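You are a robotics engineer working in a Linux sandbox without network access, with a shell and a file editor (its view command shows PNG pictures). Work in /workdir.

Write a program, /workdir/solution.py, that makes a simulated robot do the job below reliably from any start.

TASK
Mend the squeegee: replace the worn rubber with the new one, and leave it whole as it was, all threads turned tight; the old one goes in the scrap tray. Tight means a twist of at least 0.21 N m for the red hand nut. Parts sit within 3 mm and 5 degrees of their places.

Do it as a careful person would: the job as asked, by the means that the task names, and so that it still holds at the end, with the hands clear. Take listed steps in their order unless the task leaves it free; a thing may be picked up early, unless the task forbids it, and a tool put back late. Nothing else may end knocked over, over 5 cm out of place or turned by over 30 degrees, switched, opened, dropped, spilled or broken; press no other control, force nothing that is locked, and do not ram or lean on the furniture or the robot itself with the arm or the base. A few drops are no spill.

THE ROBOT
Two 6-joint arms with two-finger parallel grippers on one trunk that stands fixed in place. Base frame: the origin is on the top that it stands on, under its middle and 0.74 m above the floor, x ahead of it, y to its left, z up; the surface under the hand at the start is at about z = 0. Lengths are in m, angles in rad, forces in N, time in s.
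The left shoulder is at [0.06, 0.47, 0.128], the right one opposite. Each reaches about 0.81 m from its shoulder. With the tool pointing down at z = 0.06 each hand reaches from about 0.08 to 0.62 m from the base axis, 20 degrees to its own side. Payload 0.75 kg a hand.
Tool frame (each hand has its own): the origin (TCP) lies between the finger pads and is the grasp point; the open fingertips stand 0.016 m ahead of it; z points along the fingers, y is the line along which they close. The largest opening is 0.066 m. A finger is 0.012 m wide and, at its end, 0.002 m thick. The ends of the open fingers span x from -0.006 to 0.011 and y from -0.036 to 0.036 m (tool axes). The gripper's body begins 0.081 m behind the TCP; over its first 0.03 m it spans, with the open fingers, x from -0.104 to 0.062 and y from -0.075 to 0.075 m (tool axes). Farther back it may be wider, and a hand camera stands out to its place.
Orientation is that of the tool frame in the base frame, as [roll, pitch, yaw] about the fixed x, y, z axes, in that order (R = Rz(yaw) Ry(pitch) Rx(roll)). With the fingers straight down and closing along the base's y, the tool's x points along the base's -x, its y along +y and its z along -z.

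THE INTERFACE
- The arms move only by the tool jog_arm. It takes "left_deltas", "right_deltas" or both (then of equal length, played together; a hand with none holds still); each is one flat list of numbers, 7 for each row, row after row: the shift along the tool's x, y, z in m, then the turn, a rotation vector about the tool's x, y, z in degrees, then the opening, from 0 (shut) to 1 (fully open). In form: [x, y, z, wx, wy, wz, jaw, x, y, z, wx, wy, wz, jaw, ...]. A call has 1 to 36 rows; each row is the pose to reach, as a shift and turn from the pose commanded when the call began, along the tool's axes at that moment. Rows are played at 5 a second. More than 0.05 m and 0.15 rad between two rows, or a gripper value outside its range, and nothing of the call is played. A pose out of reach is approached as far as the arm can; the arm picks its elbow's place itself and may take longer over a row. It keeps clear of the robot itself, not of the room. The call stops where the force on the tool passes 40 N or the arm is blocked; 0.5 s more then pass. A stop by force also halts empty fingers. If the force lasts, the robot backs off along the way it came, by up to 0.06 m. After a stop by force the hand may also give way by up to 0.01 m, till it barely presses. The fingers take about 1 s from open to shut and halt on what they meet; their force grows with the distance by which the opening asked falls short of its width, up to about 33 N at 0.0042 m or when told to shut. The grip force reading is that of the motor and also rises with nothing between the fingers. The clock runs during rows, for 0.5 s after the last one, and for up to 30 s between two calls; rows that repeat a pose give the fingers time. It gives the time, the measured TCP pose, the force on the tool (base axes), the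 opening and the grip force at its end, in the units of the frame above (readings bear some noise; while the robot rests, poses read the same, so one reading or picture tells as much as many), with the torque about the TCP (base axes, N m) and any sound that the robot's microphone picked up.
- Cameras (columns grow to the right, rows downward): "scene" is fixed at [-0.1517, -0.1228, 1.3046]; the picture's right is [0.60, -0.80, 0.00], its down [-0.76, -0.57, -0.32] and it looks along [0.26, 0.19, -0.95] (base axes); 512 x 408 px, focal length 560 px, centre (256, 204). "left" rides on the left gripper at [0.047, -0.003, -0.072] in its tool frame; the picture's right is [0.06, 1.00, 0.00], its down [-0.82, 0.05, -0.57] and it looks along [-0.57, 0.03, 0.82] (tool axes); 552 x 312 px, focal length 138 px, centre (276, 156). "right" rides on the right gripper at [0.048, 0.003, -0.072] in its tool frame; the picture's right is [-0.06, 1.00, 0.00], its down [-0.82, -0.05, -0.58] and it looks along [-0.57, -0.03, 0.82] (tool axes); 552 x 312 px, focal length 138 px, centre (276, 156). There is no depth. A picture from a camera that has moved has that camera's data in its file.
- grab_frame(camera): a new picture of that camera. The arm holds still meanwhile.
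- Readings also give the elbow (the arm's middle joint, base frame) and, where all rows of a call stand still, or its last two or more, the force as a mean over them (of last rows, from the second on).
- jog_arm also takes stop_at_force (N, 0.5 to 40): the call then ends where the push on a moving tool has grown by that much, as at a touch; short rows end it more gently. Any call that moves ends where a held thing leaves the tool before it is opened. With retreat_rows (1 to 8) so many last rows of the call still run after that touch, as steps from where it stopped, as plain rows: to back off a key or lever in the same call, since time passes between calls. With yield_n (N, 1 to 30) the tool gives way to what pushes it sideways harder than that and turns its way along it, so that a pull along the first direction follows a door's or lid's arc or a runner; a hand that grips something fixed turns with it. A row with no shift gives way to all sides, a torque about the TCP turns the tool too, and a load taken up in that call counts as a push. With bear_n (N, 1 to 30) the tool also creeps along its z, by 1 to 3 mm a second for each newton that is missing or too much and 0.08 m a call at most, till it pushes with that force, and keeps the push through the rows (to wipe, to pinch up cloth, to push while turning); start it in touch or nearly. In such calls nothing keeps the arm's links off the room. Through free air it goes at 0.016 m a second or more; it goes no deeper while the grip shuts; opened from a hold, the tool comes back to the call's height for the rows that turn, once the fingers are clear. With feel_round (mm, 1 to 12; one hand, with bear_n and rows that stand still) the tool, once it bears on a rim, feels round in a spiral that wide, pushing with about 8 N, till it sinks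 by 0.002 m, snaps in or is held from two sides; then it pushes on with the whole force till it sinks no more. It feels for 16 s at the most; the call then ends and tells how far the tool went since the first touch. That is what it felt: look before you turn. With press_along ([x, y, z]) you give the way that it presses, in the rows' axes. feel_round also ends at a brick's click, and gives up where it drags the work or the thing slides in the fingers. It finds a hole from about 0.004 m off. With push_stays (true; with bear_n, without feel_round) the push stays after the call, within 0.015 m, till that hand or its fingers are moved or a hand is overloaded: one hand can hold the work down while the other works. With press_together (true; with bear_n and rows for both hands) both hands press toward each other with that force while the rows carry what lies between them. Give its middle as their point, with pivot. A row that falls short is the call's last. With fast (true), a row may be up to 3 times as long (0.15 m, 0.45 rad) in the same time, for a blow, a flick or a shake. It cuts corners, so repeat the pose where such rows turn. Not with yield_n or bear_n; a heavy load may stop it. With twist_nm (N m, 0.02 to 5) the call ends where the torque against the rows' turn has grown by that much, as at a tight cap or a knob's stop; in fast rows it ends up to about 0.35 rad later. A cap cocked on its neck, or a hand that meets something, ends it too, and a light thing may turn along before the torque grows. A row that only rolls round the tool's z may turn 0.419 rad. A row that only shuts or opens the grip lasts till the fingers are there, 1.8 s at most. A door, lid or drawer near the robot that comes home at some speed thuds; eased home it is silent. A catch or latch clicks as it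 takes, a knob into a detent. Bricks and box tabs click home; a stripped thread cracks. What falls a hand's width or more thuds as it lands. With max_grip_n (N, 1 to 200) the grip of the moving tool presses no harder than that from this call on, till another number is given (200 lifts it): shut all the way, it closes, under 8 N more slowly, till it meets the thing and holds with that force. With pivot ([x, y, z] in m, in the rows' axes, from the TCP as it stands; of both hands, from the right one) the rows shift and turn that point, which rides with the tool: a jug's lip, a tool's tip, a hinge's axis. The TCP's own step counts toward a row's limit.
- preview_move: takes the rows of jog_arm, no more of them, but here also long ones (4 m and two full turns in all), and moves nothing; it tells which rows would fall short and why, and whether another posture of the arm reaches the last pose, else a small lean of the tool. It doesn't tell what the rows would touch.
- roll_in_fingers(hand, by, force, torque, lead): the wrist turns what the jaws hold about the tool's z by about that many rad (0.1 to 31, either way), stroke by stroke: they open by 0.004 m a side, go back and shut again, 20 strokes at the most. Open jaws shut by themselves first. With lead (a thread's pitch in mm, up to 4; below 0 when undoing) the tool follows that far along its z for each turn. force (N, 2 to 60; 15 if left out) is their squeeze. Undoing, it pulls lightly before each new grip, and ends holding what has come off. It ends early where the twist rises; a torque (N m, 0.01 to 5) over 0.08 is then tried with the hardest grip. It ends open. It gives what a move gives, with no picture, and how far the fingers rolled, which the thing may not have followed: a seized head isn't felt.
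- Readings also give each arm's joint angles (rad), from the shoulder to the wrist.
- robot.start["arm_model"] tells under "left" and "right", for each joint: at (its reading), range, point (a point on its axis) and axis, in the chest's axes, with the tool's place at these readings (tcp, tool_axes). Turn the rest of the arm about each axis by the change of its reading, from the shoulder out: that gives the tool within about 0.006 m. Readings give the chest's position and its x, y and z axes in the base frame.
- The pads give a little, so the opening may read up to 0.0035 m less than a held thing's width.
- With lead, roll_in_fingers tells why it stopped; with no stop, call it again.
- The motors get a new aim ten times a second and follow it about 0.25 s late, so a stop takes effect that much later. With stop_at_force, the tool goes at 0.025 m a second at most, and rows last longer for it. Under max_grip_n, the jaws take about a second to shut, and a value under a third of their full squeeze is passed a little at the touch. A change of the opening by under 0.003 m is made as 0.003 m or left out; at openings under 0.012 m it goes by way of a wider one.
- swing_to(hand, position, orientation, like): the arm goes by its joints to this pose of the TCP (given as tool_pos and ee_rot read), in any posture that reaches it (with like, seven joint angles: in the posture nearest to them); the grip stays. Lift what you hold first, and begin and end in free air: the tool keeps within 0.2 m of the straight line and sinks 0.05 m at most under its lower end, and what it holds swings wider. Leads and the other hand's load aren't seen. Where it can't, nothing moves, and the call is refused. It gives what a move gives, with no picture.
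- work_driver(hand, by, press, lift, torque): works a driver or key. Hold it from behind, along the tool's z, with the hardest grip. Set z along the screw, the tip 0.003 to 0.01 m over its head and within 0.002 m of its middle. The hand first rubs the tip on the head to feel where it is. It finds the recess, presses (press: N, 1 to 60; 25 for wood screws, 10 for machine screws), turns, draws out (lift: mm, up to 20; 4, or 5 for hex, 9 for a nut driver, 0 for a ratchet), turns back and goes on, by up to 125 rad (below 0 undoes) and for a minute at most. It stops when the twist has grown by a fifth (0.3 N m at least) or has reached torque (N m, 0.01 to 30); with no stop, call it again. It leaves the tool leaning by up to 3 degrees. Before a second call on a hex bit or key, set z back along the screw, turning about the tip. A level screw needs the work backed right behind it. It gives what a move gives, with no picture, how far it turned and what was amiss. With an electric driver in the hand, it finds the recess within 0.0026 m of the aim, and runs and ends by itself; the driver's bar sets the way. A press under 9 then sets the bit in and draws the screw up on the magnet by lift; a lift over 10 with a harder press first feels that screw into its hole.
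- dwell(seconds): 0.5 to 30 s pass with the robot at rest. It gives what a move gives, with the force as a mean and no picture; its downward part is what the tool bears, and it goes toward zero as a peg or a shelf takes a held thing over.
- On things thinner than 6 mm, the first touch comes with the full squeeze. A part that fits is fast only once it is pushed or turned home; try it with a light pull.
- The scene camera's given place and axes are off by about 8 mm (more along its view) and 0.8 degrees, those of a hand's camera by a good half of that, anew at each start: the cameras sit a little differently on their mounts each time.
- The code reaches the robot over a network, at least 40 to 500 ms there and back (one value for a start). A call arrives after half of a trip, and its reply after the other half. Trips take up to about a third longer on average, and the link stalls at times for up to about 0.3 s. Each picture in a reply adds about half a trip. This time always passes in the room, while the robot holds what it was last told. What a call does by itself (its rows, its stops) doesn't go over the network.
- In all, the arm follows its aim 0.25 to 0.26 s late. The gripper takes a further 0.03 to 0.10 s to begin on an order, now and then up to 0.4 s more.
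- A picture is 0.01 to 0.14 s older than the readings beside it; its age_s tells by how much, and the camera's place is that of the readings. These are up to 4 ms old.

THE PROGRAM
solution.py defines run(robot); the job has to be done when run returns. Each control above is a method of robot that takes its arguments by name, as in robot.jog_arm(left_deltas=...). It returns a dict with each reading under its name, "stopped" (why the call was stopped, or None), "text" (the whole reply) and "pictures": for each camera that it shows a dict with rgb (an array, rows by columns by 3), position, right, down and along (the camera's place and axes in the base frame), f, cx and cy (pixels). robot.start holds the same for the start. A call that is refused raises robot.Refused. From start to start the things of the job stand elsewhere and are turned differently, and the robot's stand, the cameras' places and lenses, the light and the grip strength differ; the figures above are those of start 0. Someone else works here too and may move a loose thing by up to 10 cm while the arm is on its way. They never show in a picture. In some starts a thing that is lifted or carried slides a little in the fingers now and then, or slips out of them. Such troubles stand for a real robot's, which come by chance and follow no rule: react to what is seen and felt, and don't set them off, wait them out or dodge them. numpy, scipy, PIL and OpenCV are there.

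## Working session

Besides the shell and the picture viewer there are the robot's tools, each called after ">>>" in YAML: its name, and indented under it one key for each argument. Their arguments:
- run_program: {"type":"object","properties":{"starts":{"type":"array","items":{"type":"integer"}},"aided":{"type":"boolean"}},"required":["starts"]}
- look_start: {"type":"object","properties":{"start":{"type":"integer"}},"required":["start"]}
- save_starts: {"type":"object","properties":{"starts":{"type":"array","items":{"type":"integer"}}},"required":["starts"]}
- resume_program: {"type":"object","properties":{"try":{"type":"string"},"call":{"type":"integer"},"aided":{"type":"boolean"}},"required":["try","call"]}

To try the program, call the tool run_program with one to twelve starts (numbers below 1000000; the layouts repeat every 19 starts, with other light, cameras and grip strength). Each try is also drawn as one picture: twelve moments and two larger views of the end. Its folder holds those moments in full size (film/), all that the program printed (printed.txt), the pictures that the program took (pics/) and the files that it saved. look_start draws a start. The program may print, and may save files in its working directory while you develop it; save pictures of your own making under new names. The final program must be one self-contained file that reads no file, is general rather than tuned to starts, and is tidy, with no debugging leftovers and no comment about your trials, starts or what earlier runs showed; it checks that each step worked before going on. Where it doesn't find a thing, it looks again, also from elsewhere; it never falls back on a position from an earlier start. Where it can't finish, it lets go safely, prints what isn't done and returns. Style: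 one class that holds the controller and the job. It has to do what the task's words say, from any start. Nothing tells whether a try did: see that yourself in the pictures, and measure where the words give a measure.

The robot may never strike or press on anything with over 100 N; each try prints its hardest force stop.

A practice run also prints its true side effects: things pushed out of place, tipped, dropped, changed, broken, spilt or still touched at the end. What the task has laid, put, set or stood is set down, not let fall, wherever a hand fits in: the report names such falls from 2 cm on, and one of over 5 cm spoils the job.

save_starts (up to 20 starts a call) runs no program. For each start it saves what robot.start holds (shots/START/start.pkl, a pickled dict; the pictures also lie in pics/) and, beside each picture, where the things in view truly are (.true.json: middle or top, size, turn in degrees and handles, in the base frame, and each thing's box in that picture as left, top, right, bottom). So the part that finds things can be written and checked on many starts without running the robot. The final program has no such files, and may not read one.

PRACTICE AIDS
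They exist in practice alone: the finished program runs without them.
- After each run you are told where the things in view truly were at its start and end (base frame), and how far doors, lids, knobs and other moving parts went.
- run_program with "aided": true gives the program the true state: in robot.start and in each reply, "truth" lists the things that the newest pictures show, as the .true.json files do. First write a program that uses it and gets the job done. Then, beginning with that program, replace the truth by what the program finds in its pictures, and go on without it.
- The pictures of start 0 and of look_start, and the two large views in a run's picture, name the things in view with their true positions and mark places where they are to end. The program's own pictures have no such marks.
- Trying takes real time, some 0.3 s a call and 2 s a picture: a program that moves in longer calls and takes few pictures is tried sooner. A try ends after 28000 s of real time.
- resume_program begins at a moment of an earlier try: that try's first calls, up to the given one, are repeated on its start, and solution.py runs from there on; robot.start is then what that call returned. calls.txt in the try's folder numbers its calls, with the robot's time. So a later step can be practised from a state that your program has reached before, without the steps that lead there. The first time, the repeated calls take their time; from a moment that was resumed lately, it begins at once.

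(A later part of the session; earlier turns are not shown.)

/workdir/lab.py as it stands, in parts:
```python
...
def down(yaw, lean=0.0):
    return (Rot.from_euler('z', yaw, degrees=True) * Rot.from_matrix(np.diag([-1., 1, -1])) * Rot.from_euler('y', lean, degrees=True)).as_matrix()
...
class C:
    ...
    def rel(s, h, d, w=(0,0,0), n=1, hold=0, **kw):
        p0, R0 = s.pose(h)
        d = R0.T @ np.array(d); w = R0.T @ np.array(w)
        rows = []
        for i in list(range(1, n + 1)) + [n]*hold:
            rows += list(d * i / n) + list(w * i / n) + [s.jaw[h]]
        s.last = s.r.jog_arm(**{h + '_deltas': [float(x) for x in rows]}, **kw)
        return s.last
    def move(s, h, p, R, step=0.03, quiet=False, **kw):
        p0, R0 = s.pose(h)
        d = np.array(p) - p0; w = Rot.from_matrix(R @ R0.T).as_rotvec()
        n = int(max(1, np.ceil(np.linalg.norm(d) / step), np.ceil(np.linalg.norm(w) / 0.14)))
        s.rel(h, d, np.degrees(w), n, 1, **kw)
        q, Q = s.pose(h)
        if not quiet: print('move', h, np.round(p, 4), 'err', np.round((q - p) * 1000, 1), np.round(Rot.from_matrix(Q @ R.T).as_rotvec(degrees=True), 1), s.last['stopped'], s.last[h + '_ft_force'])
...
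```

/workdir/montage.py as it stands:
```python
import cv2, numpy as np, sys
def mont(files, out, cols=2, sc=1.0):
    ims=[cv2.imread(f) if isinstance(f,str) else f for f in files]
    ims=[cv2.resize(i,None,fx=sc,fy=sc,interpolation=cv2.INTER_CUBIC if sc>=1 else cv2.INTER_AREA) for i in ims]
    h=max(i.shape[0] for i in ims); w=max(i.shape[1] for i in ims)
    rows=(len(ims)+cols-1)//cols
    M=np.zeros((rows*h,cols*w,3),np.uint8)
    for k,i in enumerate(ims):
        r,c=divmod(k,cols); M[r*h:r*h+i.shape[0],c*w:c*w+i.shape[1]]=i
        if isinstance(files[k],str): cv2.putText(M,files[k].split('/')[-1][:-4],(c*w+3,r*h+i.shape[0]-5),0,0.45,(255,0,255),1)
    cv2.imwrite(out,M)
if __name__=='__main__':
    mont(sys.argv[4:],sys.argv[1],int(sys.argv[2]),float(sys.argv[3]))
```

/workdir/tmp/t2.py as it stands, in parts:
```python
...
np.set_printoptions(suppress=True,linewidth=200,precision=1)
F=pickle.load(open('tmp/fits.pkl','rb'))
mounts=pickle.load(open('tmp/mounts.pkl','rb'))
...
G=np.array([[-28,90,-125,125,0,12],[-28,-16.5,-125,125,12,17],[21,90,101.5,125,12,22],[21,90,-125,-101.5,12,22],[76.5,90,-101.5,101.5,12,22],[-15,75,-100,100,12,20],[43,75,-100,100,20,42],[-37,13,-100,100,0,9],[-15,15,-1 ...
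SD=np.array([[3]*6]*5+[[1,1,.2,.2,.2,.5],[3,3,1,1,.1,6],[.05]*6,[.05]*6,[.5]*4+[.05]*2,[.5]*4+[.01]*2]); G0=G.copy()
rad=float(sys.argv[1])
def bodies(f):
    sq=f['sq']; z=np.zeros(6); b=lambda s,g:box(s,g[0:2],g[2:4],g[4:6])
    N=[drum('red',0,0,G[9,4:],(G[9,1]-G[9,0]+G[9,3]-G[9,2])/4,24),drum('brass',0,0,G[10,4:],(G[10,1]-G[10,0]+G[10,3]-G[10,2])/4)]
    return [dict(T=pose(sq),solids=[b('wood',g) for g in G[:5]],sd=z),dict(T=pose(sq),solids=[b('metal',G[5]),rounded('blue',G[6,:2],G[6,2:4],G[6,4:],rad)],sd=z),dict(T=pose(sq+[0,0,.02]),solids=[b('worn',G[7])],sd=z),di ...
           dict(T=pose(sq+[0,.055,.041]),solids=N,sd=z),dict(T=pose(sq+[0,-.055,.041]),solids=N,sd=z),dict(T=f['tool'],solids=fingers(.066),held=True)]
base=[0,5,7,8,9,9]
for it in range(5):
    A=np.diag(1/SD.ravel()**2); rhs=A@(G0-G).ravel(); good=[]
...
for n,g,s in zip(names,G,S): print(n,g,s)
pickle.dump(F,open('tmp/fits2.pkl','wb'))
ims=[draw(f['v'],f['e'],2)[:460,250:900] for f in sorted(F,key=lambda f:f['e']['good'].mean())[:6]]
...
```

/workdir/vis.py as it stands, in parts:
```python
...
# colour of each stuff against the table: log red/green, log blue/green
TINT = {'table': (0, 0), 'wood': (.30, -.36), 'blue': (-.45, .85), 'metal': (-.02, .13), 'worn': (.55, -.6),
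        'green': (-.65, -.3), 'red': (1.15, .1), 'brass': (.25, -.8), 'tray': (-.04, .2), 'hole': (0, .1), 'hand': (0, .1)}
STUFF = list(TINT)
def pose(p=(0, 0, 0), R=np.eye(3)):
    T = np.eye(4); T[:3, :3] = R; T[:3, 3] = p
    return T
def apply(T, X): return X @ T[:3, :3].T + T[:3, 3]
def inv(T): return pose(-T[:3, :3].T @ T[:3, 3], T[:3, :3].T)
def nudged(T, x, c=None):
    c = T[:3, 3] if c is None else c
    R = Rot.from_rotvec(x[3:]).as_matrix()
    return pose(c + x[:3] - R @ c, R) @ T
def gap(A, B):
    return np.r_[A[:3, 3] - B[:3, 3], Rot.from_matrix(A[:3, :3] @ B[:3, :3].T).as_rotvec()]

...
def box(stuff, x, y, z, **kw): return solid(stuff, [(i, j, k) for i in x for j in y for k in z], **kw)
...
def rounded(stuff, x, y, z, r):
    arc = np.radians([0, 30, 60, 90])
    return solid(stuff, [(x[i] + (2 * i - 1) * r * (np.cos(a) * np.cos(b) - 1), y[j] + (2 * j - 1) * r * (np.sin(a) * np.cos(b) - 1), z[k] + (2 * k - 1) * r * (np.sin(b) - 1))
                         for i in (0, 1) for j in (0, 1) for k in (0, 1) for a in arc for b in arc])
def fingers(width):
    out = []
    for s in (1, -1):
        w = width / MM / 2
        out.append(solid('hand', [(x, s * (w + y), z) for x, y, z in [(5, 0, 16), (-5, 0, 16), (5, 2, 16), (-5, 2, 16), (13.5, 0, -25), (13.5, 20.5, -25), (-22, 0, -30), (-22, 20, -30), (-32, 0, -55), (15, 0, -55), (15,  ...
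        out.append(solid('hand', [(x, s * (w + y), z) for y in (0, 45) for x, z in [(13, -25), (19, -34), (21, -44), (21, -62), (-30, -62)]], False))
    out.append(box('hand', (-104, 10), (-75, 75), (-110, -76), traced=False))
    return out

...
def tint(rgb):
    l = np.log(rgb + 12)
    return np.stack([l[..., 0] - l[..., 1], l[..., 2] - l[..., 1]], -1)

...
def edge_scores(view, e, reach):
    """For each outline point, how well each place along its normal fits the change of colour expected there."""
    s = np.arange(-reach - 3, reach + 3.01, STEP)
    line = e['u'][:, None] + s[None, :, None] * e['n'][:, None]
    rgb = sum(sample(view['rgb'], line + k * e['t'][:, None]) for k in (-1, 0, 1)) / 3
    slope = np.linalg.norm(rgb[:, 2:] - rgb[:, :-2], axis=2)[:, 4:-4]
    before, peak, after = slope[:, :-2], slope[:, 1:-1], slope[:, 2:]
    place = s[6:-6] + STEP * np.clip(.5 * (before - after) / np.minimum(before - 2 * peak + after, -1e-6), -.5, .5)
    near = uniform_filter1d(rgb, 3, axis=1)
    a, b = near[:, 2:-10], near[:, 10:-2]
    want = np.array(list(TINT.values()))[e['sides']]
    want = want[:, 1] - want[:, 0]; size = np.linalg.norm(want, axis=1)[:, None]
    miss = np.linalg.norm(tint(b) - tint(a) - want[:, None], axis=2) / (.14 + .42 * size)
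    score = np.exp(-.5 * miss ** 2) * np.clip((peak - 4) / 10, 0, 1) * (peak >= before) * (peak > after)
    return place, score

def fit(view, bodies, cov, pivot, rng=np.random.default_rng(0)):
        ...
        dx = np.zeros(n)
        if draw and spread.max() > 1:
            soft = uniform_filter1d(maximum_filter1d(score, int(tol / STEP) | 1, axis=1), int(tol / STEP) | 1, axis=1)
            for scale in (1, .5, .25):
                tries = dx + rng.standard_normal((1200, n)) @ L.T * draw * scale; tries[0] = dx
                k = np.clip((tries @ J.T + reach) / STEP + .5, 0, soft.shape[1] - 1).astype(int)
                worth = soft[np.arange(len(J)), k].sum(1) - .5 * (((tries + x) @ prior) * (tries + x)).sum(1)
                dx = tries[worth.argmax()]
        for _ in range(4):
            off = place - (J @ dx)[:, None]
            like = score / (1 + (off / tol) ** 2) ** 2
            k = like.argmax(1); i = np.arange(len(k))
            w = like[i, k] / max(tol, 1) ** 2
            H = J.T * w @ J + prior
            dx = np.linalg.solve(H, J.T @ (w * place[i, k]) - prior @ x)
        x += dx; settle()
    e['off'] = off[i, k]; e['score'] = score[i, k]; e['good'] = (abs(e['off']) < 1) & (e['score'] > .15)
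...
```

View /workdir/tmp/a.png

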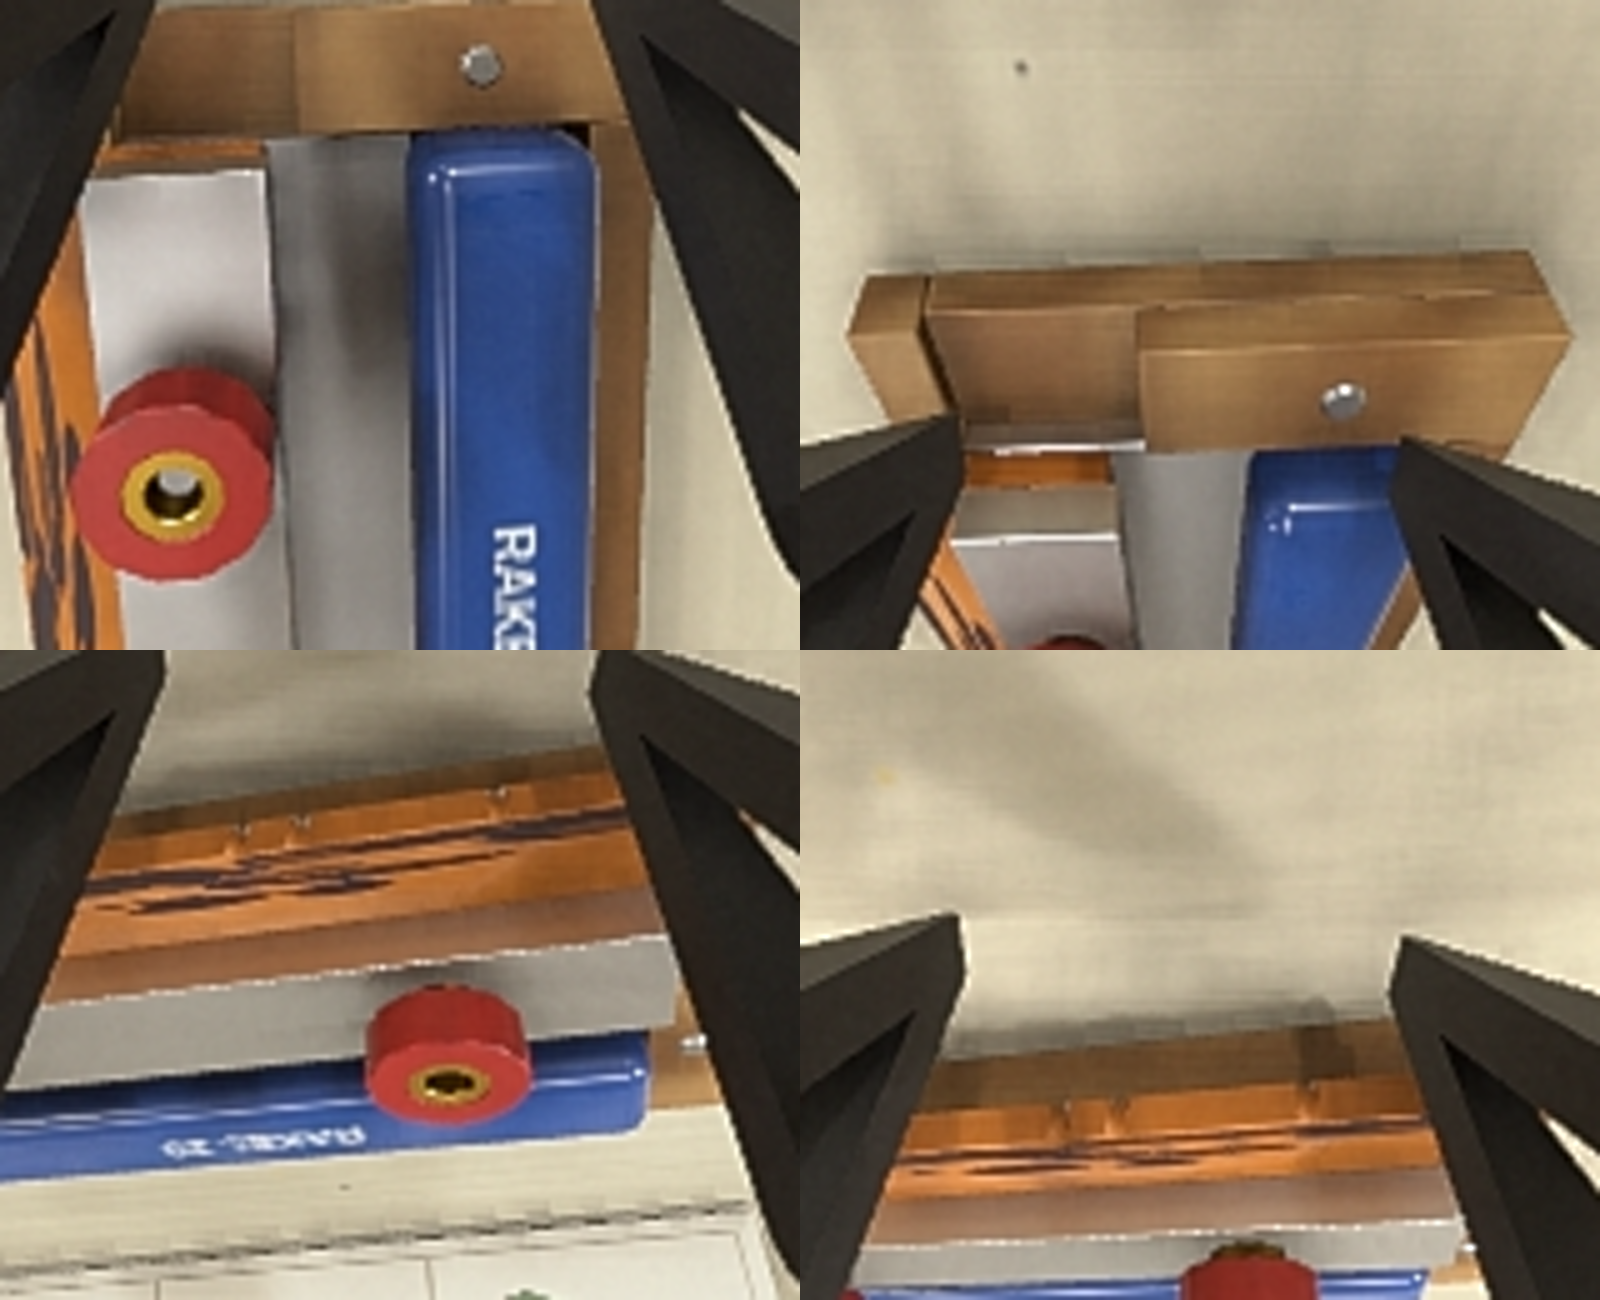

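```bash
cd /workdir; python3 - <<'EOF'
import re
s=open('vis.py').read()
s=s.replace("""TINT = {'table': (0, 0), 'wood': (.30, -.36), 'blue': (-.45, .85), 'metal': (-.02, .13), 'worn': (.55, -.6),
        'green': (-.65, -.3), 'red': (1.15, .1), 'brass': (.25, -.8), 'tray': (-.04, .2), 'hole': (0, .1), 'hand': (0, .1)}""",
"""TINT = {'table': (0, 0, .06), 'wood': (.30, -.36, .1), 'blue': (-.45, .85, .15), 'metal': (-.02, .13, .1), 'mirror': (.1, 0, .3), 'worn': (.45, -.45, .25),
        'green': (-.65, -.3, .15), 'red': (1.0, .1, .2), 'brass': (.25, -.7, .2), 'tray': (-.04, .2, .08), 'hole': (0, .1, .2), 'hand': (0, .1, .1)}""")
s=s.replace("""    want = want[:, 1] - want[:, 0]; size = np.linalg.norm(want, axis=1)[:, None]
    miss = np.linalg.norm(tint(b) - tint(a) - want[:, None], axis=2) / (.14 + .42 * size)""",
"""    loose = np.hypot(*want[:, :, 2].T)[:, None]
    want = want[:, 1, :2] - want[:, 0, :2]; size = np.linalg.norm(want, axis=1)[:, None]
    miss = np.linalg.norm(tint(b) - tint(a) - want[:, None], axis=2) / (loose + .3 * size)""")
s=s.replace("def fingers(","""def plate(x, y, z):
    return [box('metal', x, y, (z[1] - .05, z[1])), box('mirror', x, y, (z[0], z[1] - .05), traced=False)]
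def fingers(""")
open('vis.py','w').write(s)
s=open('tmp/t2.py').read()
s=s.replace("tmp/fits.pkl","tmp/fits2.pkl")
s=re.sub(r"G=np.array\(.*","G=np.array([[-28.2,89.5,-125,125,0,12],[-28.2,-16.5,-125,125,0,17],[20,89.5,101.5,125,12,23],[20,89.5,-125,-101.5,12,23],[76.5,89.5,-101.5,101.5,12,23],[-15,75,-100,100,12,20],[43,75,-100,100,20,36],[-37,13,-100,100,0,9],[-15,15,-100,100,0,12],[-14.6,14.6,-14.6,14.6,4,16],[-7.3,7.3,-7.3,7.3,0,16.05]],float)",s,1)
s=s.replace("[.5]*4+[.05]*2","[.5]*4+[2,.05]")
s=s.replace("solids=[b('metal',G[5]),rounded('blue',G[6,:2],G[6,2:4],G[6,4:],rad)]","solids=[plate(G[5,:2],G[5,2:4],G[5,4:])[0],rounded('blue',G[6,:2],G[6,2:4],G[6,4:],rad),plate(G[5,:2],G[5,2:4],G[5,4:])[1]]").replace("solids=[b('metal',G[8])]","solids=plate(G[8,:2],G[8,2:4],G[8,4:])")
s=s.replace("range(5)","range(4)").replace("it<2","it<1")
open('tmp/t2.py','w').write(s)
EOF
export OMP_NUM_THREADS=1 OPENBLAS_NUM_THREADS=1; time python3 tmp/t2.py 5
cat > tmp/t3.py <<'EOF'
import sys; sys.path.insert(0,'/workdir')
from vis import *
import pickle
np.set_printoptions(suppress=True,linewidth=200,precision=1)
F=pickle.load(open('tmp/fits2.pkl','rb'))
for f in F:
    if f['d'][-1] in '036':
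        g=gap(f['true'],f['tool']); R=f['tool'][:3,:3]
        print(f['d'][-1],f['h'][0],f['tag'],'%.2f'%f['e']['good'].mean(),g[:3]*1000,np.degrees(g[3:]),np.array(f['l'][f['h']+'_joint angles'])[[0,1,3,4,5,6]].round(1))
EOF
python3 tmp/t3.py
```

```text
0 0.906 [65.8 82.8 91.9] 0.234 [ 43.   74.9 -99.9  99.9  20.   36.4]
1 0.914 [64.6 84.8 92.4] 0.193 [ 43.   74.8 -99.9 100.   20.   36.3]
2 0.914 [66.1 85.2 92.2] 0.187 [  42.9   74.7 -100.   100.    20.    36.1]
3 0.914 [66.5 85.7 92.2] 0.182 [  42.8   74.4 -100.   100.1   20.    36.2]
base [ -28.3   89.2 -125.3  124.9    1.    11.8] [0.1 1.  0.1 0.1 0.3 0.2]
front [ -28.3  -16.3 -125.2  124.9    1.2   17. ] [0.1 0.2 0.1 0.1 0.4 0.2]
end+ [ 20.1  89.8 100.8 124.9  11.4  23.4] [0.2 0.2 0.2 0.1 2.4 0.2]
end- [  20.4   89.8 -125.4 -101.3   11.2   23.2] [0.2 0.2 0.1 0.3 2.3 0.2]
back [  76.5   89.7 -101.2  101.8   12.    23.2] [3.  0.2 1.5 2.2 3.  0.3]
plate [-15.   75.  -99.8  99.9  12.   20.2] [1.  1.  0.1 0.1 0.2 0.2]
blue [  42.8   74.4 -100.   100.1   20.    36.2] [0.1 0.1 0.1 0.1 0.1 0.2]
worn [ -36.8   13.  -100.   100.     0.     9. ] [0. 0. 0. 0. 0. 0.]
bar [ -15.2   15.  -100.   100.1   -0.    12. ] [0. 0. 0. 0. 0. 0.]
nut [-14.7  14.7 -15.   14.3   6.1  16. ] [0.1 0.1 0.1 0.1 0.1 0. ]
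brass [-7.2  7.5 -7.9  7.3 -0.  16. ] [0.1 0.1 0.1 0.1 0.  0. ]
0 l high 0.94 [ 1.3 -5.9  1.9] [ 0.  -4.1 -1.1] [ 1.1  0.1  1.5 -0.   1.6  1.1]
0 l roll 0.95 [-0.9 -7.2  1.3] [-0.  -3.8 -2.7] [1.1 0.2 1.7 0.  1.2 1.1]
0 l roll 0.89 [ 0.2 -5.1  1.6] [-0.  -3.8 -2.5] [1.1 0.2 1.7 0.  1.2 0.3]
0 l roll 0.93 [ 2.8 -4.1  2. ] [ 0.1 -3.8 -2.5] [ 1.1  0.2  1.7 -0.   1.3 -0.5]
0 l roll 0.95 [ 5.5 -5.1  2. ] [ 0.3 -3.6 -2.5] [ 1.1  0.2  1.7  0.   1.2 -1.2]
0 l side 0.96 [ 0.7 -6.1  3. ] [-0.6 -3.2 -3. ] [ 1.3 -0.1  2.1 -0.   1.1  0.5]
0 l side 0.98 [6.6 0.3 2.1] [ 1.5 -3.6 -2.5] [ 0.9 -0.3  2.1  0.   1.3 -0.7]
0 r high 0.96 [-2.2 -4.3 -1.4] [-1.7  2.  -2.1] [ 1.2  0.7  0.6 -0.   1.9  1.2]
0 r roll 0.88 [-1.8 -5.4 -2.1] [-1.6  2.2 -2.9] [1.2 0.6 1.  0.  1.5 1.2]
0 r roll 0.79 [-1.2 -7.7 -1.8] [-1.4  2.2 -2.8] [ 1.2  0.6  1.  -0.   1.5  0.5]
0 r roll 0.89 [ 2.1 -9.4 -2.2] [-1.6  2.4 -2.9] [ 1.2  0.6  1.   0.   1.5 -0.3]
0 r roll 0.97 [ 5.7 -8.5 -2.5] [-1.6  2.9 -2.9] [ 1.2  0.6  1.   0.   1.5 -1.1]
0 r side 0.86 [-0.7 -9.2 -0.9] [-2.2  2.3 -3.6] [ 1.4  0.4  1.5 -0.   1.3  0.6]
0 r side 0.90 [-0.3 -8.8  2.6] [-1.3  2.4 -3.1] [ 1.1  0.1  1.7  0.   1.3 -0.5]
3 l high 0.95 [-2.4  4.1  4. ] [-0.9  3.3 -1.3] [ 1.2  0.7  0.6 -0.   1.9  1.2]
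3 l roll 0.91 [-3.5  2.   3.9] [-0.7  3.4 -0.3] [1.2 0.6 1.  0.  1.5 1.2]
3 l roll 0.86 [-2.2  4.8  3.9] [-0.9  3.4 -0.3] [1.2 0.6 1.  0.  1.5 0.5]
3 l roll 0.92 [0.  5.7 3.7] [-0.9  3.5 -0.3] [ 1.2  0.6  1.   0.   1.5 -0.3]
3 l roll 0.96 [3.4 4.8 3.7] [-0.8  4.  -0.3] [ 1.2  0.6  1.  -0.   1.5 -1.1]
3 l side 0.83 [-3.4  3.9  5.4] [-0.4  3.9  0.5] [ 1.4  0.4  1.5 -0.   1.3  0.6]
3 l side 0.96 [-1.3  4.6  4.7] [-1.   3.3  0. ] [ 1.1  0.1  1.7  0.   1.3 -0.5]
3 r high 0.97 [-3.  -2.9  3.8] [ 0.5  2.8 -0.8] [ 1.2  0.3  1.3 -0.   1.6  1.2]
3 r roll 0.94 [-3.1 -2.2  3.3] [ 0.5  2.8 -1.4] [1.2 0.3 1.5 0.  1.3 1.2]
3 r roll 0.89 [-2.7 -4.8  3.4] [ 0.5  2.7 -1.5] [ 1.2  0.3  1.5 -0.   1.3  0.4]
3 r roll 0.93 [-0.4 -5.7  3.4] [ 0.5  2.8 -1.4] [ 1.2  0.3  1.5  0.   1.3 -0.4]
3 r roll 0.96 [ 2.4 -4.7  3.3] [ 0.5  2.9 -1.5] [ 1.2  0.3  1.5  0.   1.3 -1.2]
3 r side 0.92 [-3.5 -4.4  4.5] [-0.   2.7 -1.9] [ 1.3  0.1  1.9 -0.   1.2  0.5]
3 r side 0.98 [-0.7 -5.1  4. ] [ 0.7  2.9 -1.3] [ 1.  -0.2  2.   0.   1.3 -0.6]
6 l high 0.97 [0.2 1.7 0.5] [ 1.7 -1.1  1.7] [1.  0.2 1.4 0.  1.6 1. ]
6 l roll 0.92 [-0.3  1.4  0. ] [ 1.7 -0.8  1. ] [1.  0.2 1.6 0.  1.3 1. ]
6 l roll 0.88 [0.7 4.1 0.3] [ 1.8 -0.9  0.9] [1.  0.2 1.6 0.  1.3 0.2]
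6 l roll 0.94 [3.2 5.1 0.5] [ 2.  -0.9  1. ] [ 1.   0.2  1.6  0.   1.3 -0.6]
6 l roll 0.96 [6.5 3.9 0.4] [ 2.  -0.7  1.1] [ 1.   0.2  1.6 -0.   1.3 -1.3]
6 l side 0.91 [1.8 4.2 1.4] [ 1.7 -0.6  0.7] [ 1.1  0.   2.  -0.   1.1  0.3]
6 l side 0.97 [3.7 6.8 2. ] [ 2.4 -0.5  0.8] [ 0.7 -0.2  2.   0.   1.3 -0.8]
6 r high 0.93 [-5.   6.2  2.5] [ 1.3 -0.7 -0.7] [ 1.1  0.8  0.3 -0.   2.   1.1]
6 r roll 0.93 [-5.3  5.9  2.2] [ 1.2 -0.6 -0.4] [1.1 0.7 0.9 0.  1.6 1.2]
6 r roll 0.87 [-4.3  3.5  1.9] [ 1.2 -0.7 -0.5] [1.1 0.7 0.9 0.  1.6 0.4]
6 r roll 0.94 [-1.8  2.4  2. ] [ 1.  -0.7 -0.4] [ 1.1  0.7  0.9 -0.   1.6 -0.4]
6 r roll 0.96 [1.4 3.3 2. ] [ 1.2 -0.5 -0.4] [ 1.1  0.7  0.9  0.   1.6 -1.2]
6 r side 0.89 [-5.3  3.9  3.9] [ 1.   0.  -0.4] [1.3 0.4 1.4 0.  1.3 0.5]
6 r side 0.90 [-0.5  0.4  2.9] [ 0.9 -0.6  0.2] [ 1.   0.2  1.6  0.   1.3 -0.6]<stdin>:18: DeprecationWarning: 'count' is passed as positional argument

real	2m20.413s
user	2m10.195s
sys	0m10.012s
```

```bash
cd /workdir; cat >> lab.py <<'EOF'
J6=[0,1,3,4,5,6]
def fk(model,q):
    R=np.eye(3); t=np.zeros(3); ax=[]; pt=[]
    for i,j in enumerate(J6):
        a=R@np.array(model['axis'][j]); p=R@np.array(model['point'][j])+t
        ax.append(a); pt.append(p)
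        Q=Rot.from_rotvec(a*(q[i]-model['at'][j])).as_matrix(); R=Q@R; t=Q@(t-p)+p
    tcp=R@np.array(model['tcp'])+t
    J=np.array([np.r_[np.cross(a,tcp-p),a] for a,p in zip(ax,pt)]).T
    return tcp+[0,0,.128],R@np.array(model['tool_axes']).T,J
EOF
cat > solution.py <<'EOF'
import sys; sys.path.insert(0,'/workdir')
from lab import *
def run(robot):
    c = C(robot); D=[]
    for h,s in (('left',1),('right',-1)): c.move(h,[0.3,0.4*s,0.27],down(0),quiet=True)
    for h,s,y in (('left',1,0.02),('right',-1,-0.25)):
        M=robot.start['arm_model'][h]
        c.move(h,[0.25,y,0.14],down(-90*s),quiet=True)
        for j in range(6):
            for d in [1]*7+[-1]*14+[1]*7:
                q=np.array(c.last[h+'_joint angles'])[J6]; J=fk(M,q)[2]
                dq=np.zeros(6); dq[j]=d*0.004; dx=J@dq
                c.rel(h,dx[:3],np.degrees(dx[3:]),1,2)
                D.append(dict(h=h,j=j,dq=dq,M=M,l={k[len(h)+1:]:v for k,v in c.last.items() if k.startswith(h+'_')}))
        c.move(h,[0.3,0.4*s,0.27],down(0),quiet=True)
    pickle.dump(D,open('dyn.pkl','wb'))
EOF
```

```text
(no output)
```

>>> run_program:
  starts: [0,4]

```text
start 0: the program ran to its end; ended at 486 s after 342 calls; force stops 0; side effects: none; picture: runs/006_start0/film.png
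truly, at the start (base frame, m): new rubber middle [0.221, -0.138, 0.005], turned -168.0 degrees; clamp bar middle [0.23, 0.1, 0.035], turned -90.0 degrees; red hand nut middle [0.23, 0.155, 0.049], turned -90.0 degrees; red hand nut middle [0.23, 0.045, 0.049], turned -90.0 degrees; worn rubber middle [0.218, 0.1, 0.025], turned -90.0 degrees; scrap tray top [0.238, 0.424, 0.004], turned -93.0 degrees; squeegee handle middle [0.26, 0.1, 0.032], turned -90.0 degrees; scrap tray middle [0.238, 0.424, 0.015], turned -93.0 degrees; leaflet middle [0.571, 0.057, 0.133], turned -86.0 degrees
truly, at the end (base frame, m): new rubber middle [0.221, -0.138, 0.005], turned -168.0 degrees; clamp bar middle [0.23, 0.1, 0.035], turned -90.0 degrees; red hand nut middle [0.23, 0.155, 0.049], turned -90.0 degrees; red hand nut middle [0.23, 0.045, 0.049], turned -90.0 degrees; worn rubber middle [0.218, 0.1, 0.025], turned -90.0 degrees; scrap tray top [0.238, 0.424, 0.004], turned -93.0 degrees; scrap tray middle [0.238, 0.424, 0.015], turned -93.0 degrees; squeegee handle middle [0.26, 0.1, 0.032], turned -90.0 degrees; yellow ink tub middle [0.65, -0.49, 0.04], turned -110.0 degrees; blue ink tub middle [0.68, -0.36, 0.04], turned -78.0 degrees

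start 4: the program ran to its end; ended at 429 s after 342 calls; force stops 0; side effects: none; picture: runs/006_start4/film.png
truly, at the start (base frame, m): new rubber middle [0.144, -0.197, 0.005], turned 130.0 degrees; clamp bar middle [0.28, 0.0, 0.035], turned -90.0 degrees; red hand nut middle [0.28, 0.055, 0.049], turned -90.0 degrees; red hand nut middle [0.28, -0.055, 0.049], turned -90.0 degrees; worn rubber middle [0.268, 0.0, 0.025], turned -90.0 degrees; scrap tray top [0.313, 0.307, 0.004], turned -65.0 degrees; squeegee handle middle [0.31, 0.0, 0.032], turned -90.0 degrees; scrap tray middle [0.313, 0.307, 0.015], turned -65.0 degrees; leaflet middle [0.613, 0.049, 0.133], turned -99.0 degrees
truly, at the end (base frame, m): new rubber middle [0.144, -0.197, 0.005], turned 130.0 degrees; clamp bar middle [0.28, 0.0, 0.035], turned -90.0 degrees; red hand nut middle [0.28, 0.055, 0.049], turned -90.0 degrees; red hand nut middle [0.28, -0.055, 0.049], turned -90.0 degrees; worn rubber middle [0.268, 0.0, 0.025], turned -90.0 degrees; scrap tray top [0.313, 0.307, 0.004], turned -65.0 degrees; scrap tray middle [0.313, 0.307, 0.015], turned -65.0 degrees
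```

```bash
cd /workdir; cat > tmp/dyn.py <<'EOF'
import sys; sys.path.insert(0,'/workdir')
from lab import *
import cv2,glob
im=np.full((4*260,6*300,3),255,np.uint8); row=0
for f in sorted(glob.glob('runs/006_*/dyn.pkl')):
  D=pickle.load(open(f,'rb'))
  for h in ('left','right'):
    E=[d for d in D if d['h']==h]
    Q=[];T=[];err=[]
    for d in E:
        l=d['l']; q=np.array(l['joint angles'])[J6]; p,R,J=fk(d['M'],q)
        g=np.r_[np.array(l['tool_pos'])-p,Rot.from_matrix(Rot.from_euler('xyz',l['ee_rot']).as_matrix()@R.T).as_rotvec()]
        err.append(g); Q.append(q+np.linalg.solve(J,g)); T.append(J.T@np.r_[l['ft_force'],l['moment']])
    Q=np.array(Q);T=np.array(T);C_=np.cumsum([d['dq'] for d in E],0); W=C_-(Q-Q[0])
    print(f,h,'fk err',(np.mean(err,0)*1000).round(1),(np.std(err,0)*1000).round(2))
    for j in range(6):
        m=np.array([d['j']==j for d in E]); k=np.polyfit(W[m,j],T[m,j],1)
        print('  j',j,'kp %.1f'%k[0],'band mrad %.1f'%(np.ptp(W[m,j])*500),'tau',np.percentile(T[m,j],[15,85]).round(2),'resid mrad %.2f'%(np.std(T[m,j]-np.polyval(k,W[m,j]))/abs(k[0])*1000))
        x=(C_[m,j]-C_[m,j].mean())*4000+150+300*j; y=130+260*row-(Q[m,j]-Q[m,j].mean())*4000; y2=130+260*row-T[m,j]/k[0]*4000
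        cv2.polylines(im,[np.c_[x,y].astype(np.int32)],False,(255,0,0)); cv2.polylines(im,[np.c_[x,y2].astype(np.int32)],False,(0,0,255))
    row+=1
cv2.imwrite('tmp/a.png',im)
EOF
python3 tmp/dyn.py
```

```text
runs/006_start0/dyn.pkl left fk err [ 0.1 -0.1 -0.  -0.1 -0.3 -0.1] [0.36 0.22 0.3  1.06 0.95 1.1 ]
  j 0 kp -53.8 band mrad 7.0 tau [-0.21  0.47] resid mrad 4.92
  j 1 kp -50.2 band mrad 16.0 tau [-0.63  1.21] resid mrad 14.31
  j 2 kp -285.4 band mrad 9.9 tau [-1.68  3.25] resid mrad 5.15
  j 3 kp -18.4 band mrad 7.6 tau [-0.07  0.14] resid mrad 6.09
  j 4 kp -147.8 band mrad 7.8 tau [-0.91  0.8 ] resid mrad 5.11
  j 5 kp -14.6 band mrad 9.8 tau [-0.13  0.1 ] resid mrad 3.49
runs/006_start0/dyn.pkl right fk err [ 0.  -0.  -0.1  0.1 -0.1 -0.4] [0.25 0.24 0.28 1.12 1.05 0.97]
  j 0 kp -42.0 band mrad 7.6 tau [-0.29  0.23] resid mrad 4.48
  j 1 kp -55.0 band mrad 10.9 tau [-0.33  0.62] resid mrad 3.75
  j 2 kp -296.9 band mrad 9.2 tau [-1.92  2.85] resid mrad 2.68
  j 3 kp -32.3 band mrad 8.6 tau [-0.16  0.2 ] resid mrad 3.63
  j 4 kp -99.2 band mrad 6.3 tau [-0.34  0.58] resid mrad 2.73
  j 5 kp -9.2 band mrad 13.4 tau [-0.09  0.11] resid mrad 6.62
runs/006_start4/dyn.pkl left fk err [ 0.2  0.1 -0.1  0.3 -0.1  0.3] [0.22 0.2  0.28 0.99 0.91 1.01]
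  j 0 kp -42.9 band mrad 7.7 tau [-0.33  0.26] resid mrad 4.51
  j 1 kp -29.3 band mrad 15.0 tau [-0.49  1.17] resid mrad 21.93
  j 2 kp -252.3 band mrad 9.1 tau [-1.16  3.25] resid mrad 5.49
  j 3 kp -27.6 band mrad 7.1 tau [-0.21  0.17] resid mrad 4.47
  j 4 kp -159.3 band mrad 7.7 tau [-0.94  0.89] resid mrad 3.38
  j 5 kp -14.6 band mrad 11.3 tau [-0.12  0.13] resid mrad 3.36
runs/006_start4/dyn.pkl right fk err [-0.1 -0.3 -0.1 -0.4  0.4  0.1] [0.21 0.21 0.22 0.98 0.88 0.99]
  j 0 kp -48.9 band mrad 7.4 tau [-0.23  0.43] resid mrad 3.55
  j 1 kp -50.3 band mrad 11.8 tau [-0.21  0.69] resid mrad 3.86
  j 2 kp -273.1 band mrad 9.1 tau [-1.43  2.82] resid mrad 2.77
  j 3 kp -29.5 band mrad 7.2 tau [-0.14  0.22] resid mrad 3.75
  j 4 kp -65.0 band mrad 6.0 tau [-0.25  0.26] resid mrad 3.57
  j 5 kp -12.9 band mrad 13.4 tau [-0.11  0.13] resid mrad 4.63
```

View /workdir/tmp/a.png

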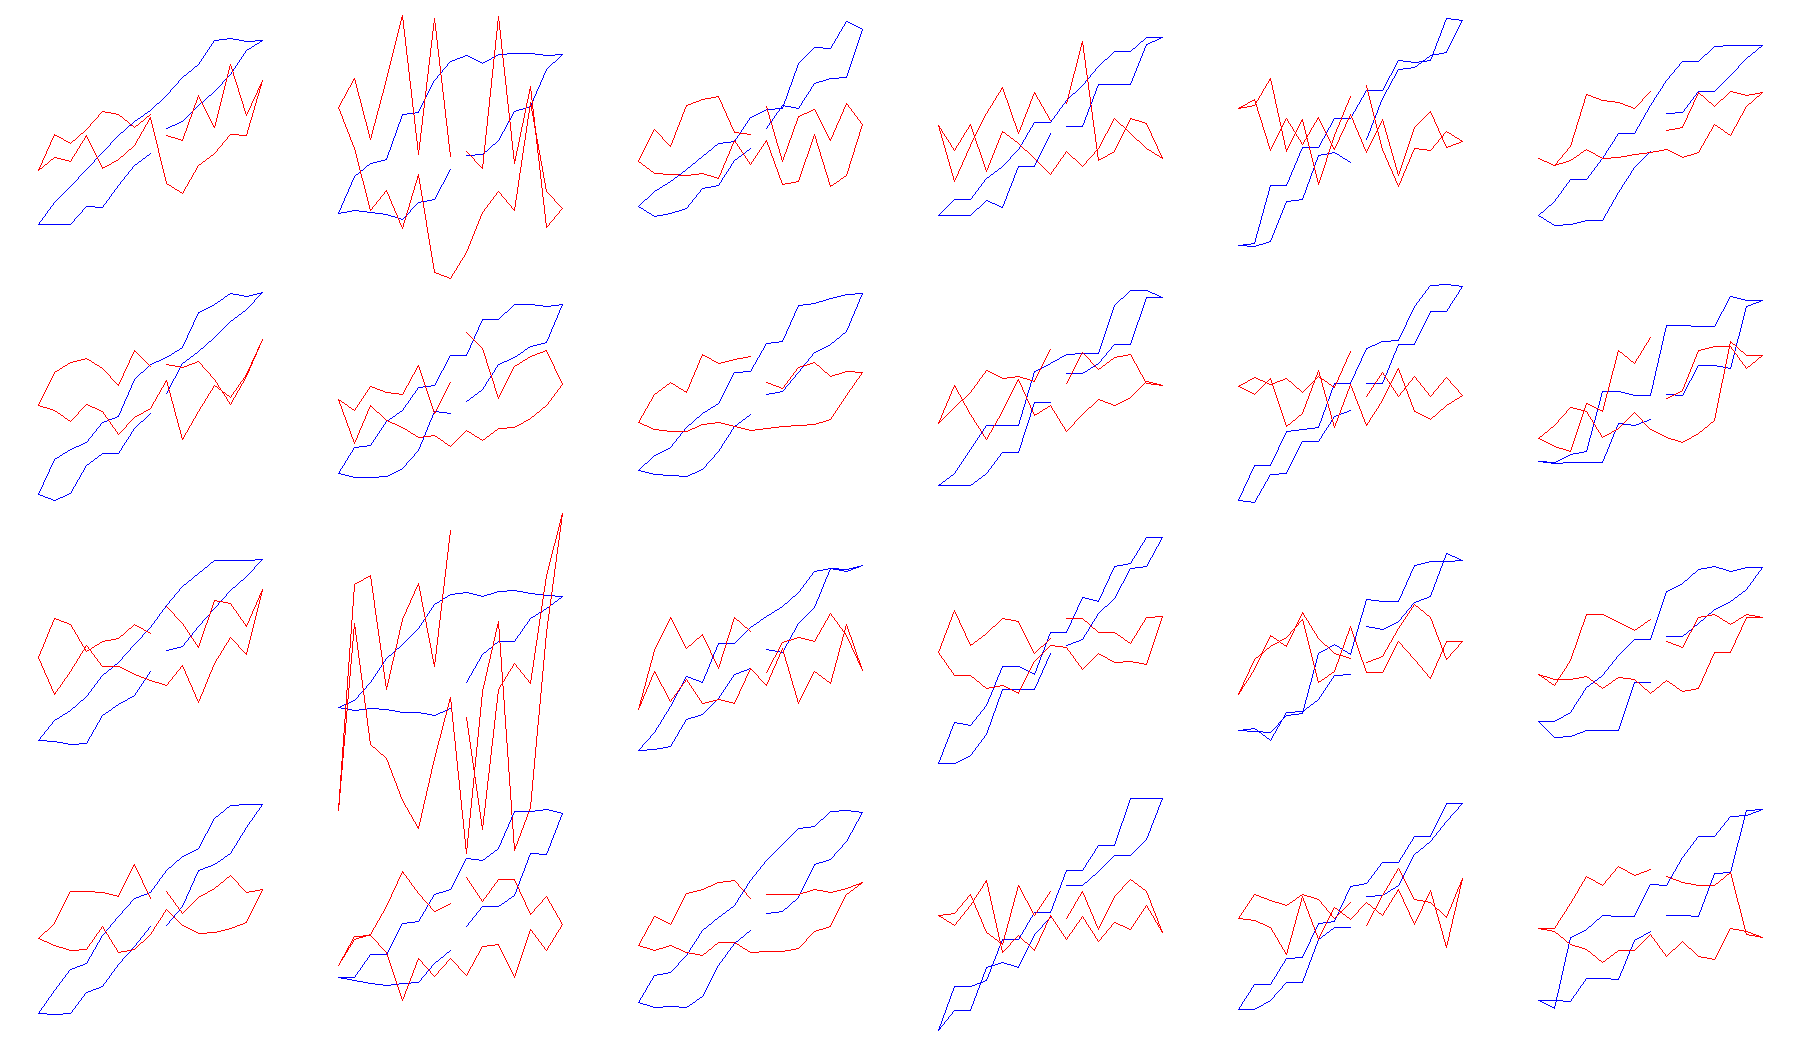

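```bash
cd /workdir; cat > ctl.py <<'EOF'
import numpy as np
from scipy.spatial.transform import Rotation as Rot
from vis import pose, apply, inv, nudged, gap
J6=[0,1,3,4,5,6]
SLACK=np.array([3.5,8,6.5,3.5,2,6])*1e-3
class Ctl:
    def __init__(s, robot):
        s.robot=robot; s.now=robot.start; s.model=robot.start['arm_model']; s.chest=np.array(robot.start['chest position'])
        s.jaw={h:min(1,s.now[h+'_width']/.0659) for h in s.model}
        s.wind={h:np.zeros(6) for h in s.model}; s.slack={h:SLACK.copy() for h in s.model}; s.way={h:np.zeros(6) for h in s.model}
        s.centre=True
    def read(s,h): return pose(s.now[h+'_tool_pos'],Rot.from_euler('xyz',s.now[h+'_ee_rot']).as_matrix())
    def fk(s,h,q):
        m=s.model[h]; T=pose(s.chest); axes=[]; points=[]
        for a,j in zip(q,J6):
            axes.append(T[:3,:3]@m['axis'][j]); points.append(apply(T,np.array(m['point'][j])))
            T=nudged(T,np.r_[0,0,0,axes[-1]*(a-m['at'][j])],points[-1])
        T=T@pose(m['tcp'],Rot.from_matrix(np.array(m['tool_axes']).T).as_matrix())
        return T,np.c_[np.cross(axes,T[:3,3]-np.array(points)),axes].T
    def ik(s,h,T,q):
        for _ in range(30):
            F,J=s.fk(h,q); d=gap(T,F)
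            if abs(d).max()<2e-6: return q
            dq=np.linalg.solve(J.T@J+1e-7*np.eye(6),J.T@d); q=q+dq*min(1,.4/abs(dq).max())
        return None
    def joints(s,h): return s.ik(h,s.read(h),np.array(s.now[h+'_joint angles'])[J6])
    def step(s,h,goal,pace=.03,free=True,hold=1,**kw):
        T0=s.read(h); q0=q=s.joints(h); d=gap(goal,T0)
        n=int(max(1,np.ceil(np.linalg.norm(d[:3])/pace),np.ceil(np.linalg.norm(d[3:])/.12)))
        w=s.wind[h].copy(); f=s.slack[h]; C=inv(s.fk(h,q0+w)[0]); aims=[]
        if s.centre and n==1: aims.append(q0+w*0.3)
        for i in range(1,n+1):
            q1=s.ik(h,nudged(T0,d*i/n),q); dq=q1-q; q=q1
            way=np.sign(dq)*(abs(dq)>4e-4)
            w=np.where(way!=0,way*np.maximum(f,way*w),w)
            aims.append(q+w)
        rows=[]
        for a in aims+[aims[-1]]*hold:
            D=C@s.fk(h,a)[0]; rows+=[*D[:3,3],*Rot.from_matrix(D[:3,:3]).as_rotvec(degrees=True),s.jaw[h]]
        s.now=s.robot.jog_arm(**{h+'_deltas':[float(x) for x in rows]},**kw)
        q=s.joints(h); w=aims[-1]-q
        moved=(way*(q-q0)>1.5e-3)|(abs(dq)>.01)
        if free:
            back=moved&(way*s.way[h]<0)&(n==1)
            f[back]=np.clip(f+.25*(way*w-f),.5*SLACK,2.5*SLACK)[back]
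            w=np.where(moved,way*f,np.clip(w,-2.5*f,2.5*f)); s.way[h]=np.where(moved,way,s.way[h])
        s.wind[h]=w
        return gap(goal,s.read(h))
EOF
cat > solution.py <<'EOF'
import sys; sys.path.insert(0,'/workdir')
from ctl import *
from lab import down
def run(robot):
    c = Ctl(robot); rng=np.random.default_rng(0)
    for h,s in (('left',1),('right',-1)): c.step(h,pose([0.3,0.4*s,0.27],down(0)))
    for h,s,y in (('left',1,0.0),('right',-1,-0.1)):
        G=pose([0.25,y,0.14],down(-90*s)); print(c.step(h,G)*1000)
        for centre in (False,True):
            c.centre=centre; E=[]
            for k in range(10):
                g=nudged(G,rng.standard_normal(6)*np.array([2,2,2,8,8,8])*1e-3)
                E.append([c.step(h,g) for i in range(5)])
            E=np.array(E)*1000
            print(h,centre,'xy',np.sqrt((E[:,:,:2]**2).sum(2).mean(0)).round(2),'z',np.sqrt((E[:,:,2]**2).mean(0)).round(2),'rot',np.sqrt((E[:,:,3:]**2).sum(2).mean(0)).round(1),(c.slack[h]*1000).round(1))
        for k in range(12):
            e=c.step(h,nudged(G,np.r_[0,0,-.003*k,0,0,0])); print((e*1000).round(1).tolist(),end='')
        print()
        c.step(h,pose([0.3,0.4*s,0.27],down(0)))
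EOF
```

```text
(no output)
```

>>> run_program:
  starts: [4]

```text
start 4: the program ran to its end; ended at 276 s after 230 calls; force stops 0; side effects: none; picture: runs/007_start4/film.png
truly, at the start (base frame, m): new rubber middle [0.144, -0.197, 0.005], turned 130.0 degrees; clamp bar middle [0.28, 0.0, 0.035], turned -90.0 degrees; red hand nut middle [0.28, 0.055, 0.049], turned -90.0 degrees; red hand nut middle [0.28, -0.055, 0.049], turned -90.0 degrees; worn rubber middle [0.268, 0.0, 0.025], turned -90.0 degrees; scrap tray top [0.313, 0.307, 0.004], turned -65.0 degrees; squeegee handle middle [0.31, 0.0, 0.032], turned -90.0 degrees; scrap tray middle [0.313, 0.307, 0.015], turned -65.0 degrees; leaflet middle [0.613, 0.049, 0.133], turned -99.0 degrees
truly, at the end (base frame, m): new rubber middle [0.144, -0.197, 0.005], turned 130.0 degrees; clamp bar middle [0.28, 0.0, 0.035], turned -90.0 degrees; red hand nut middle [0.28, 0.055, 0.049], turned -90.0 degrees; red hand nut middle [0.28, -0.055, 0.049], turned -90.0 degrees; worn rubber middle [0.268, 0.0, 0.025], turned -90.0 degrees; scrap tray top [0.313, 0.307, 0.004], turned -65.0 degrees; scrap tray middle [0.313, 0.307, 0.015], turned -65.0 degrees
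[ -4.2         -2.8          7.7        -24.02355266   6.50586456  -7.1241895 ]
left False xy [1.07 0.9  0.99 1.15 0.81] z [2.2  0.74 0.94 0.85 0.9 ] rot [6.3 4.2 6.4 5.3 6. ] [ 6.  10.8  3.8  1.8  1.   3. ]
left True xy [0.86 0.92 1.1  1.01 1.31] z [1.04 1.16 1.13 0.95 1.19] rot [5.1 5.5 5.6 4.9 6.2] [ 4.5 11.6  5.7  1.8  1.   3. ]
[-0.3, 1.5, -0.5, 4.0, 3.6, -3.2][1.3, 0.2, -0.5, 7.0, -1.6, -0.2][0.4, -0.2, 0.7, -4.0, -1.6, 3.8][-0.5, 0.9, -1.7, 2.0, 1.6, 2.8][-0.5, 1.0, -1.5, 4.0, 3.6, 1.8][-0.1, -1.0, 3.1, -7.0, -3.6, -3.2][-0.8, -1.0, 0.5, -7.0, 1.6, -3.2][-0.2, 0.7, 1.0, 3.0, -0.6, 3.8][0.4, 0.1, 0.0, 2.0, -1.6, 5.8][-0.4, 0.2, -0.9, -0.0, 1.6, -4.2][0.4, 0.4, 0.8, 2.0, -1.6, -4.2][0.1, -1.2, 1.4, -3.0, 0.6, 3.8]
[-3.4         0.2         2.4        21.00088221 10.5901257   0.09244095]
right False xy [1.47 0.92 0.98 0.58 0.91] z [0.62 0.49 0.82 1.02 1.16] rot [6.8 5.9 5.7 5.5 5.9] [ 4.5 11.   6.1  2.3  1.   6.7]
right True xy [0.98 0.75 1.07 0.58 0.84] z [1.32 0.6  0.69 1.06 1.03] rot [5.4 4.9 5.5 6.2 4.2] [ 4.3 10.9  7.5  1.8  1.   3.8]
[-0.1, 0.1, 0.8, 2.0, -0.6, 7.2][-0.6, -0.5, -0.5, 0.0, 1.6, 0.2][0.4, -0.3, -0.2, 0.0, -1.6, -4.8][0.6, 0.9, 1.1, 1.0, -1.6, 3.2][0.1, 1.1, 1.9, 11.0, -3.6, -1.8][-1.3, -1.3, -2.4, -9.0, 7.6, 2.2][0.8, 0.2, -0.5, -0.0, -4.6, 3.2][0.0, -0.3, -1.2, -2.0, 6.6, -3.8][0.8, -0.3, 0.6, 0.0, -0.4, -4.8][-0.7, 0.1, 0.1, -0.0, -3.6, 3.2][-0.5, 0.1, -0.5, -0.0, -1.6, 7.2][-0.3, 0.1, -0.4, 0.0, -0.6, -1.8]
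```

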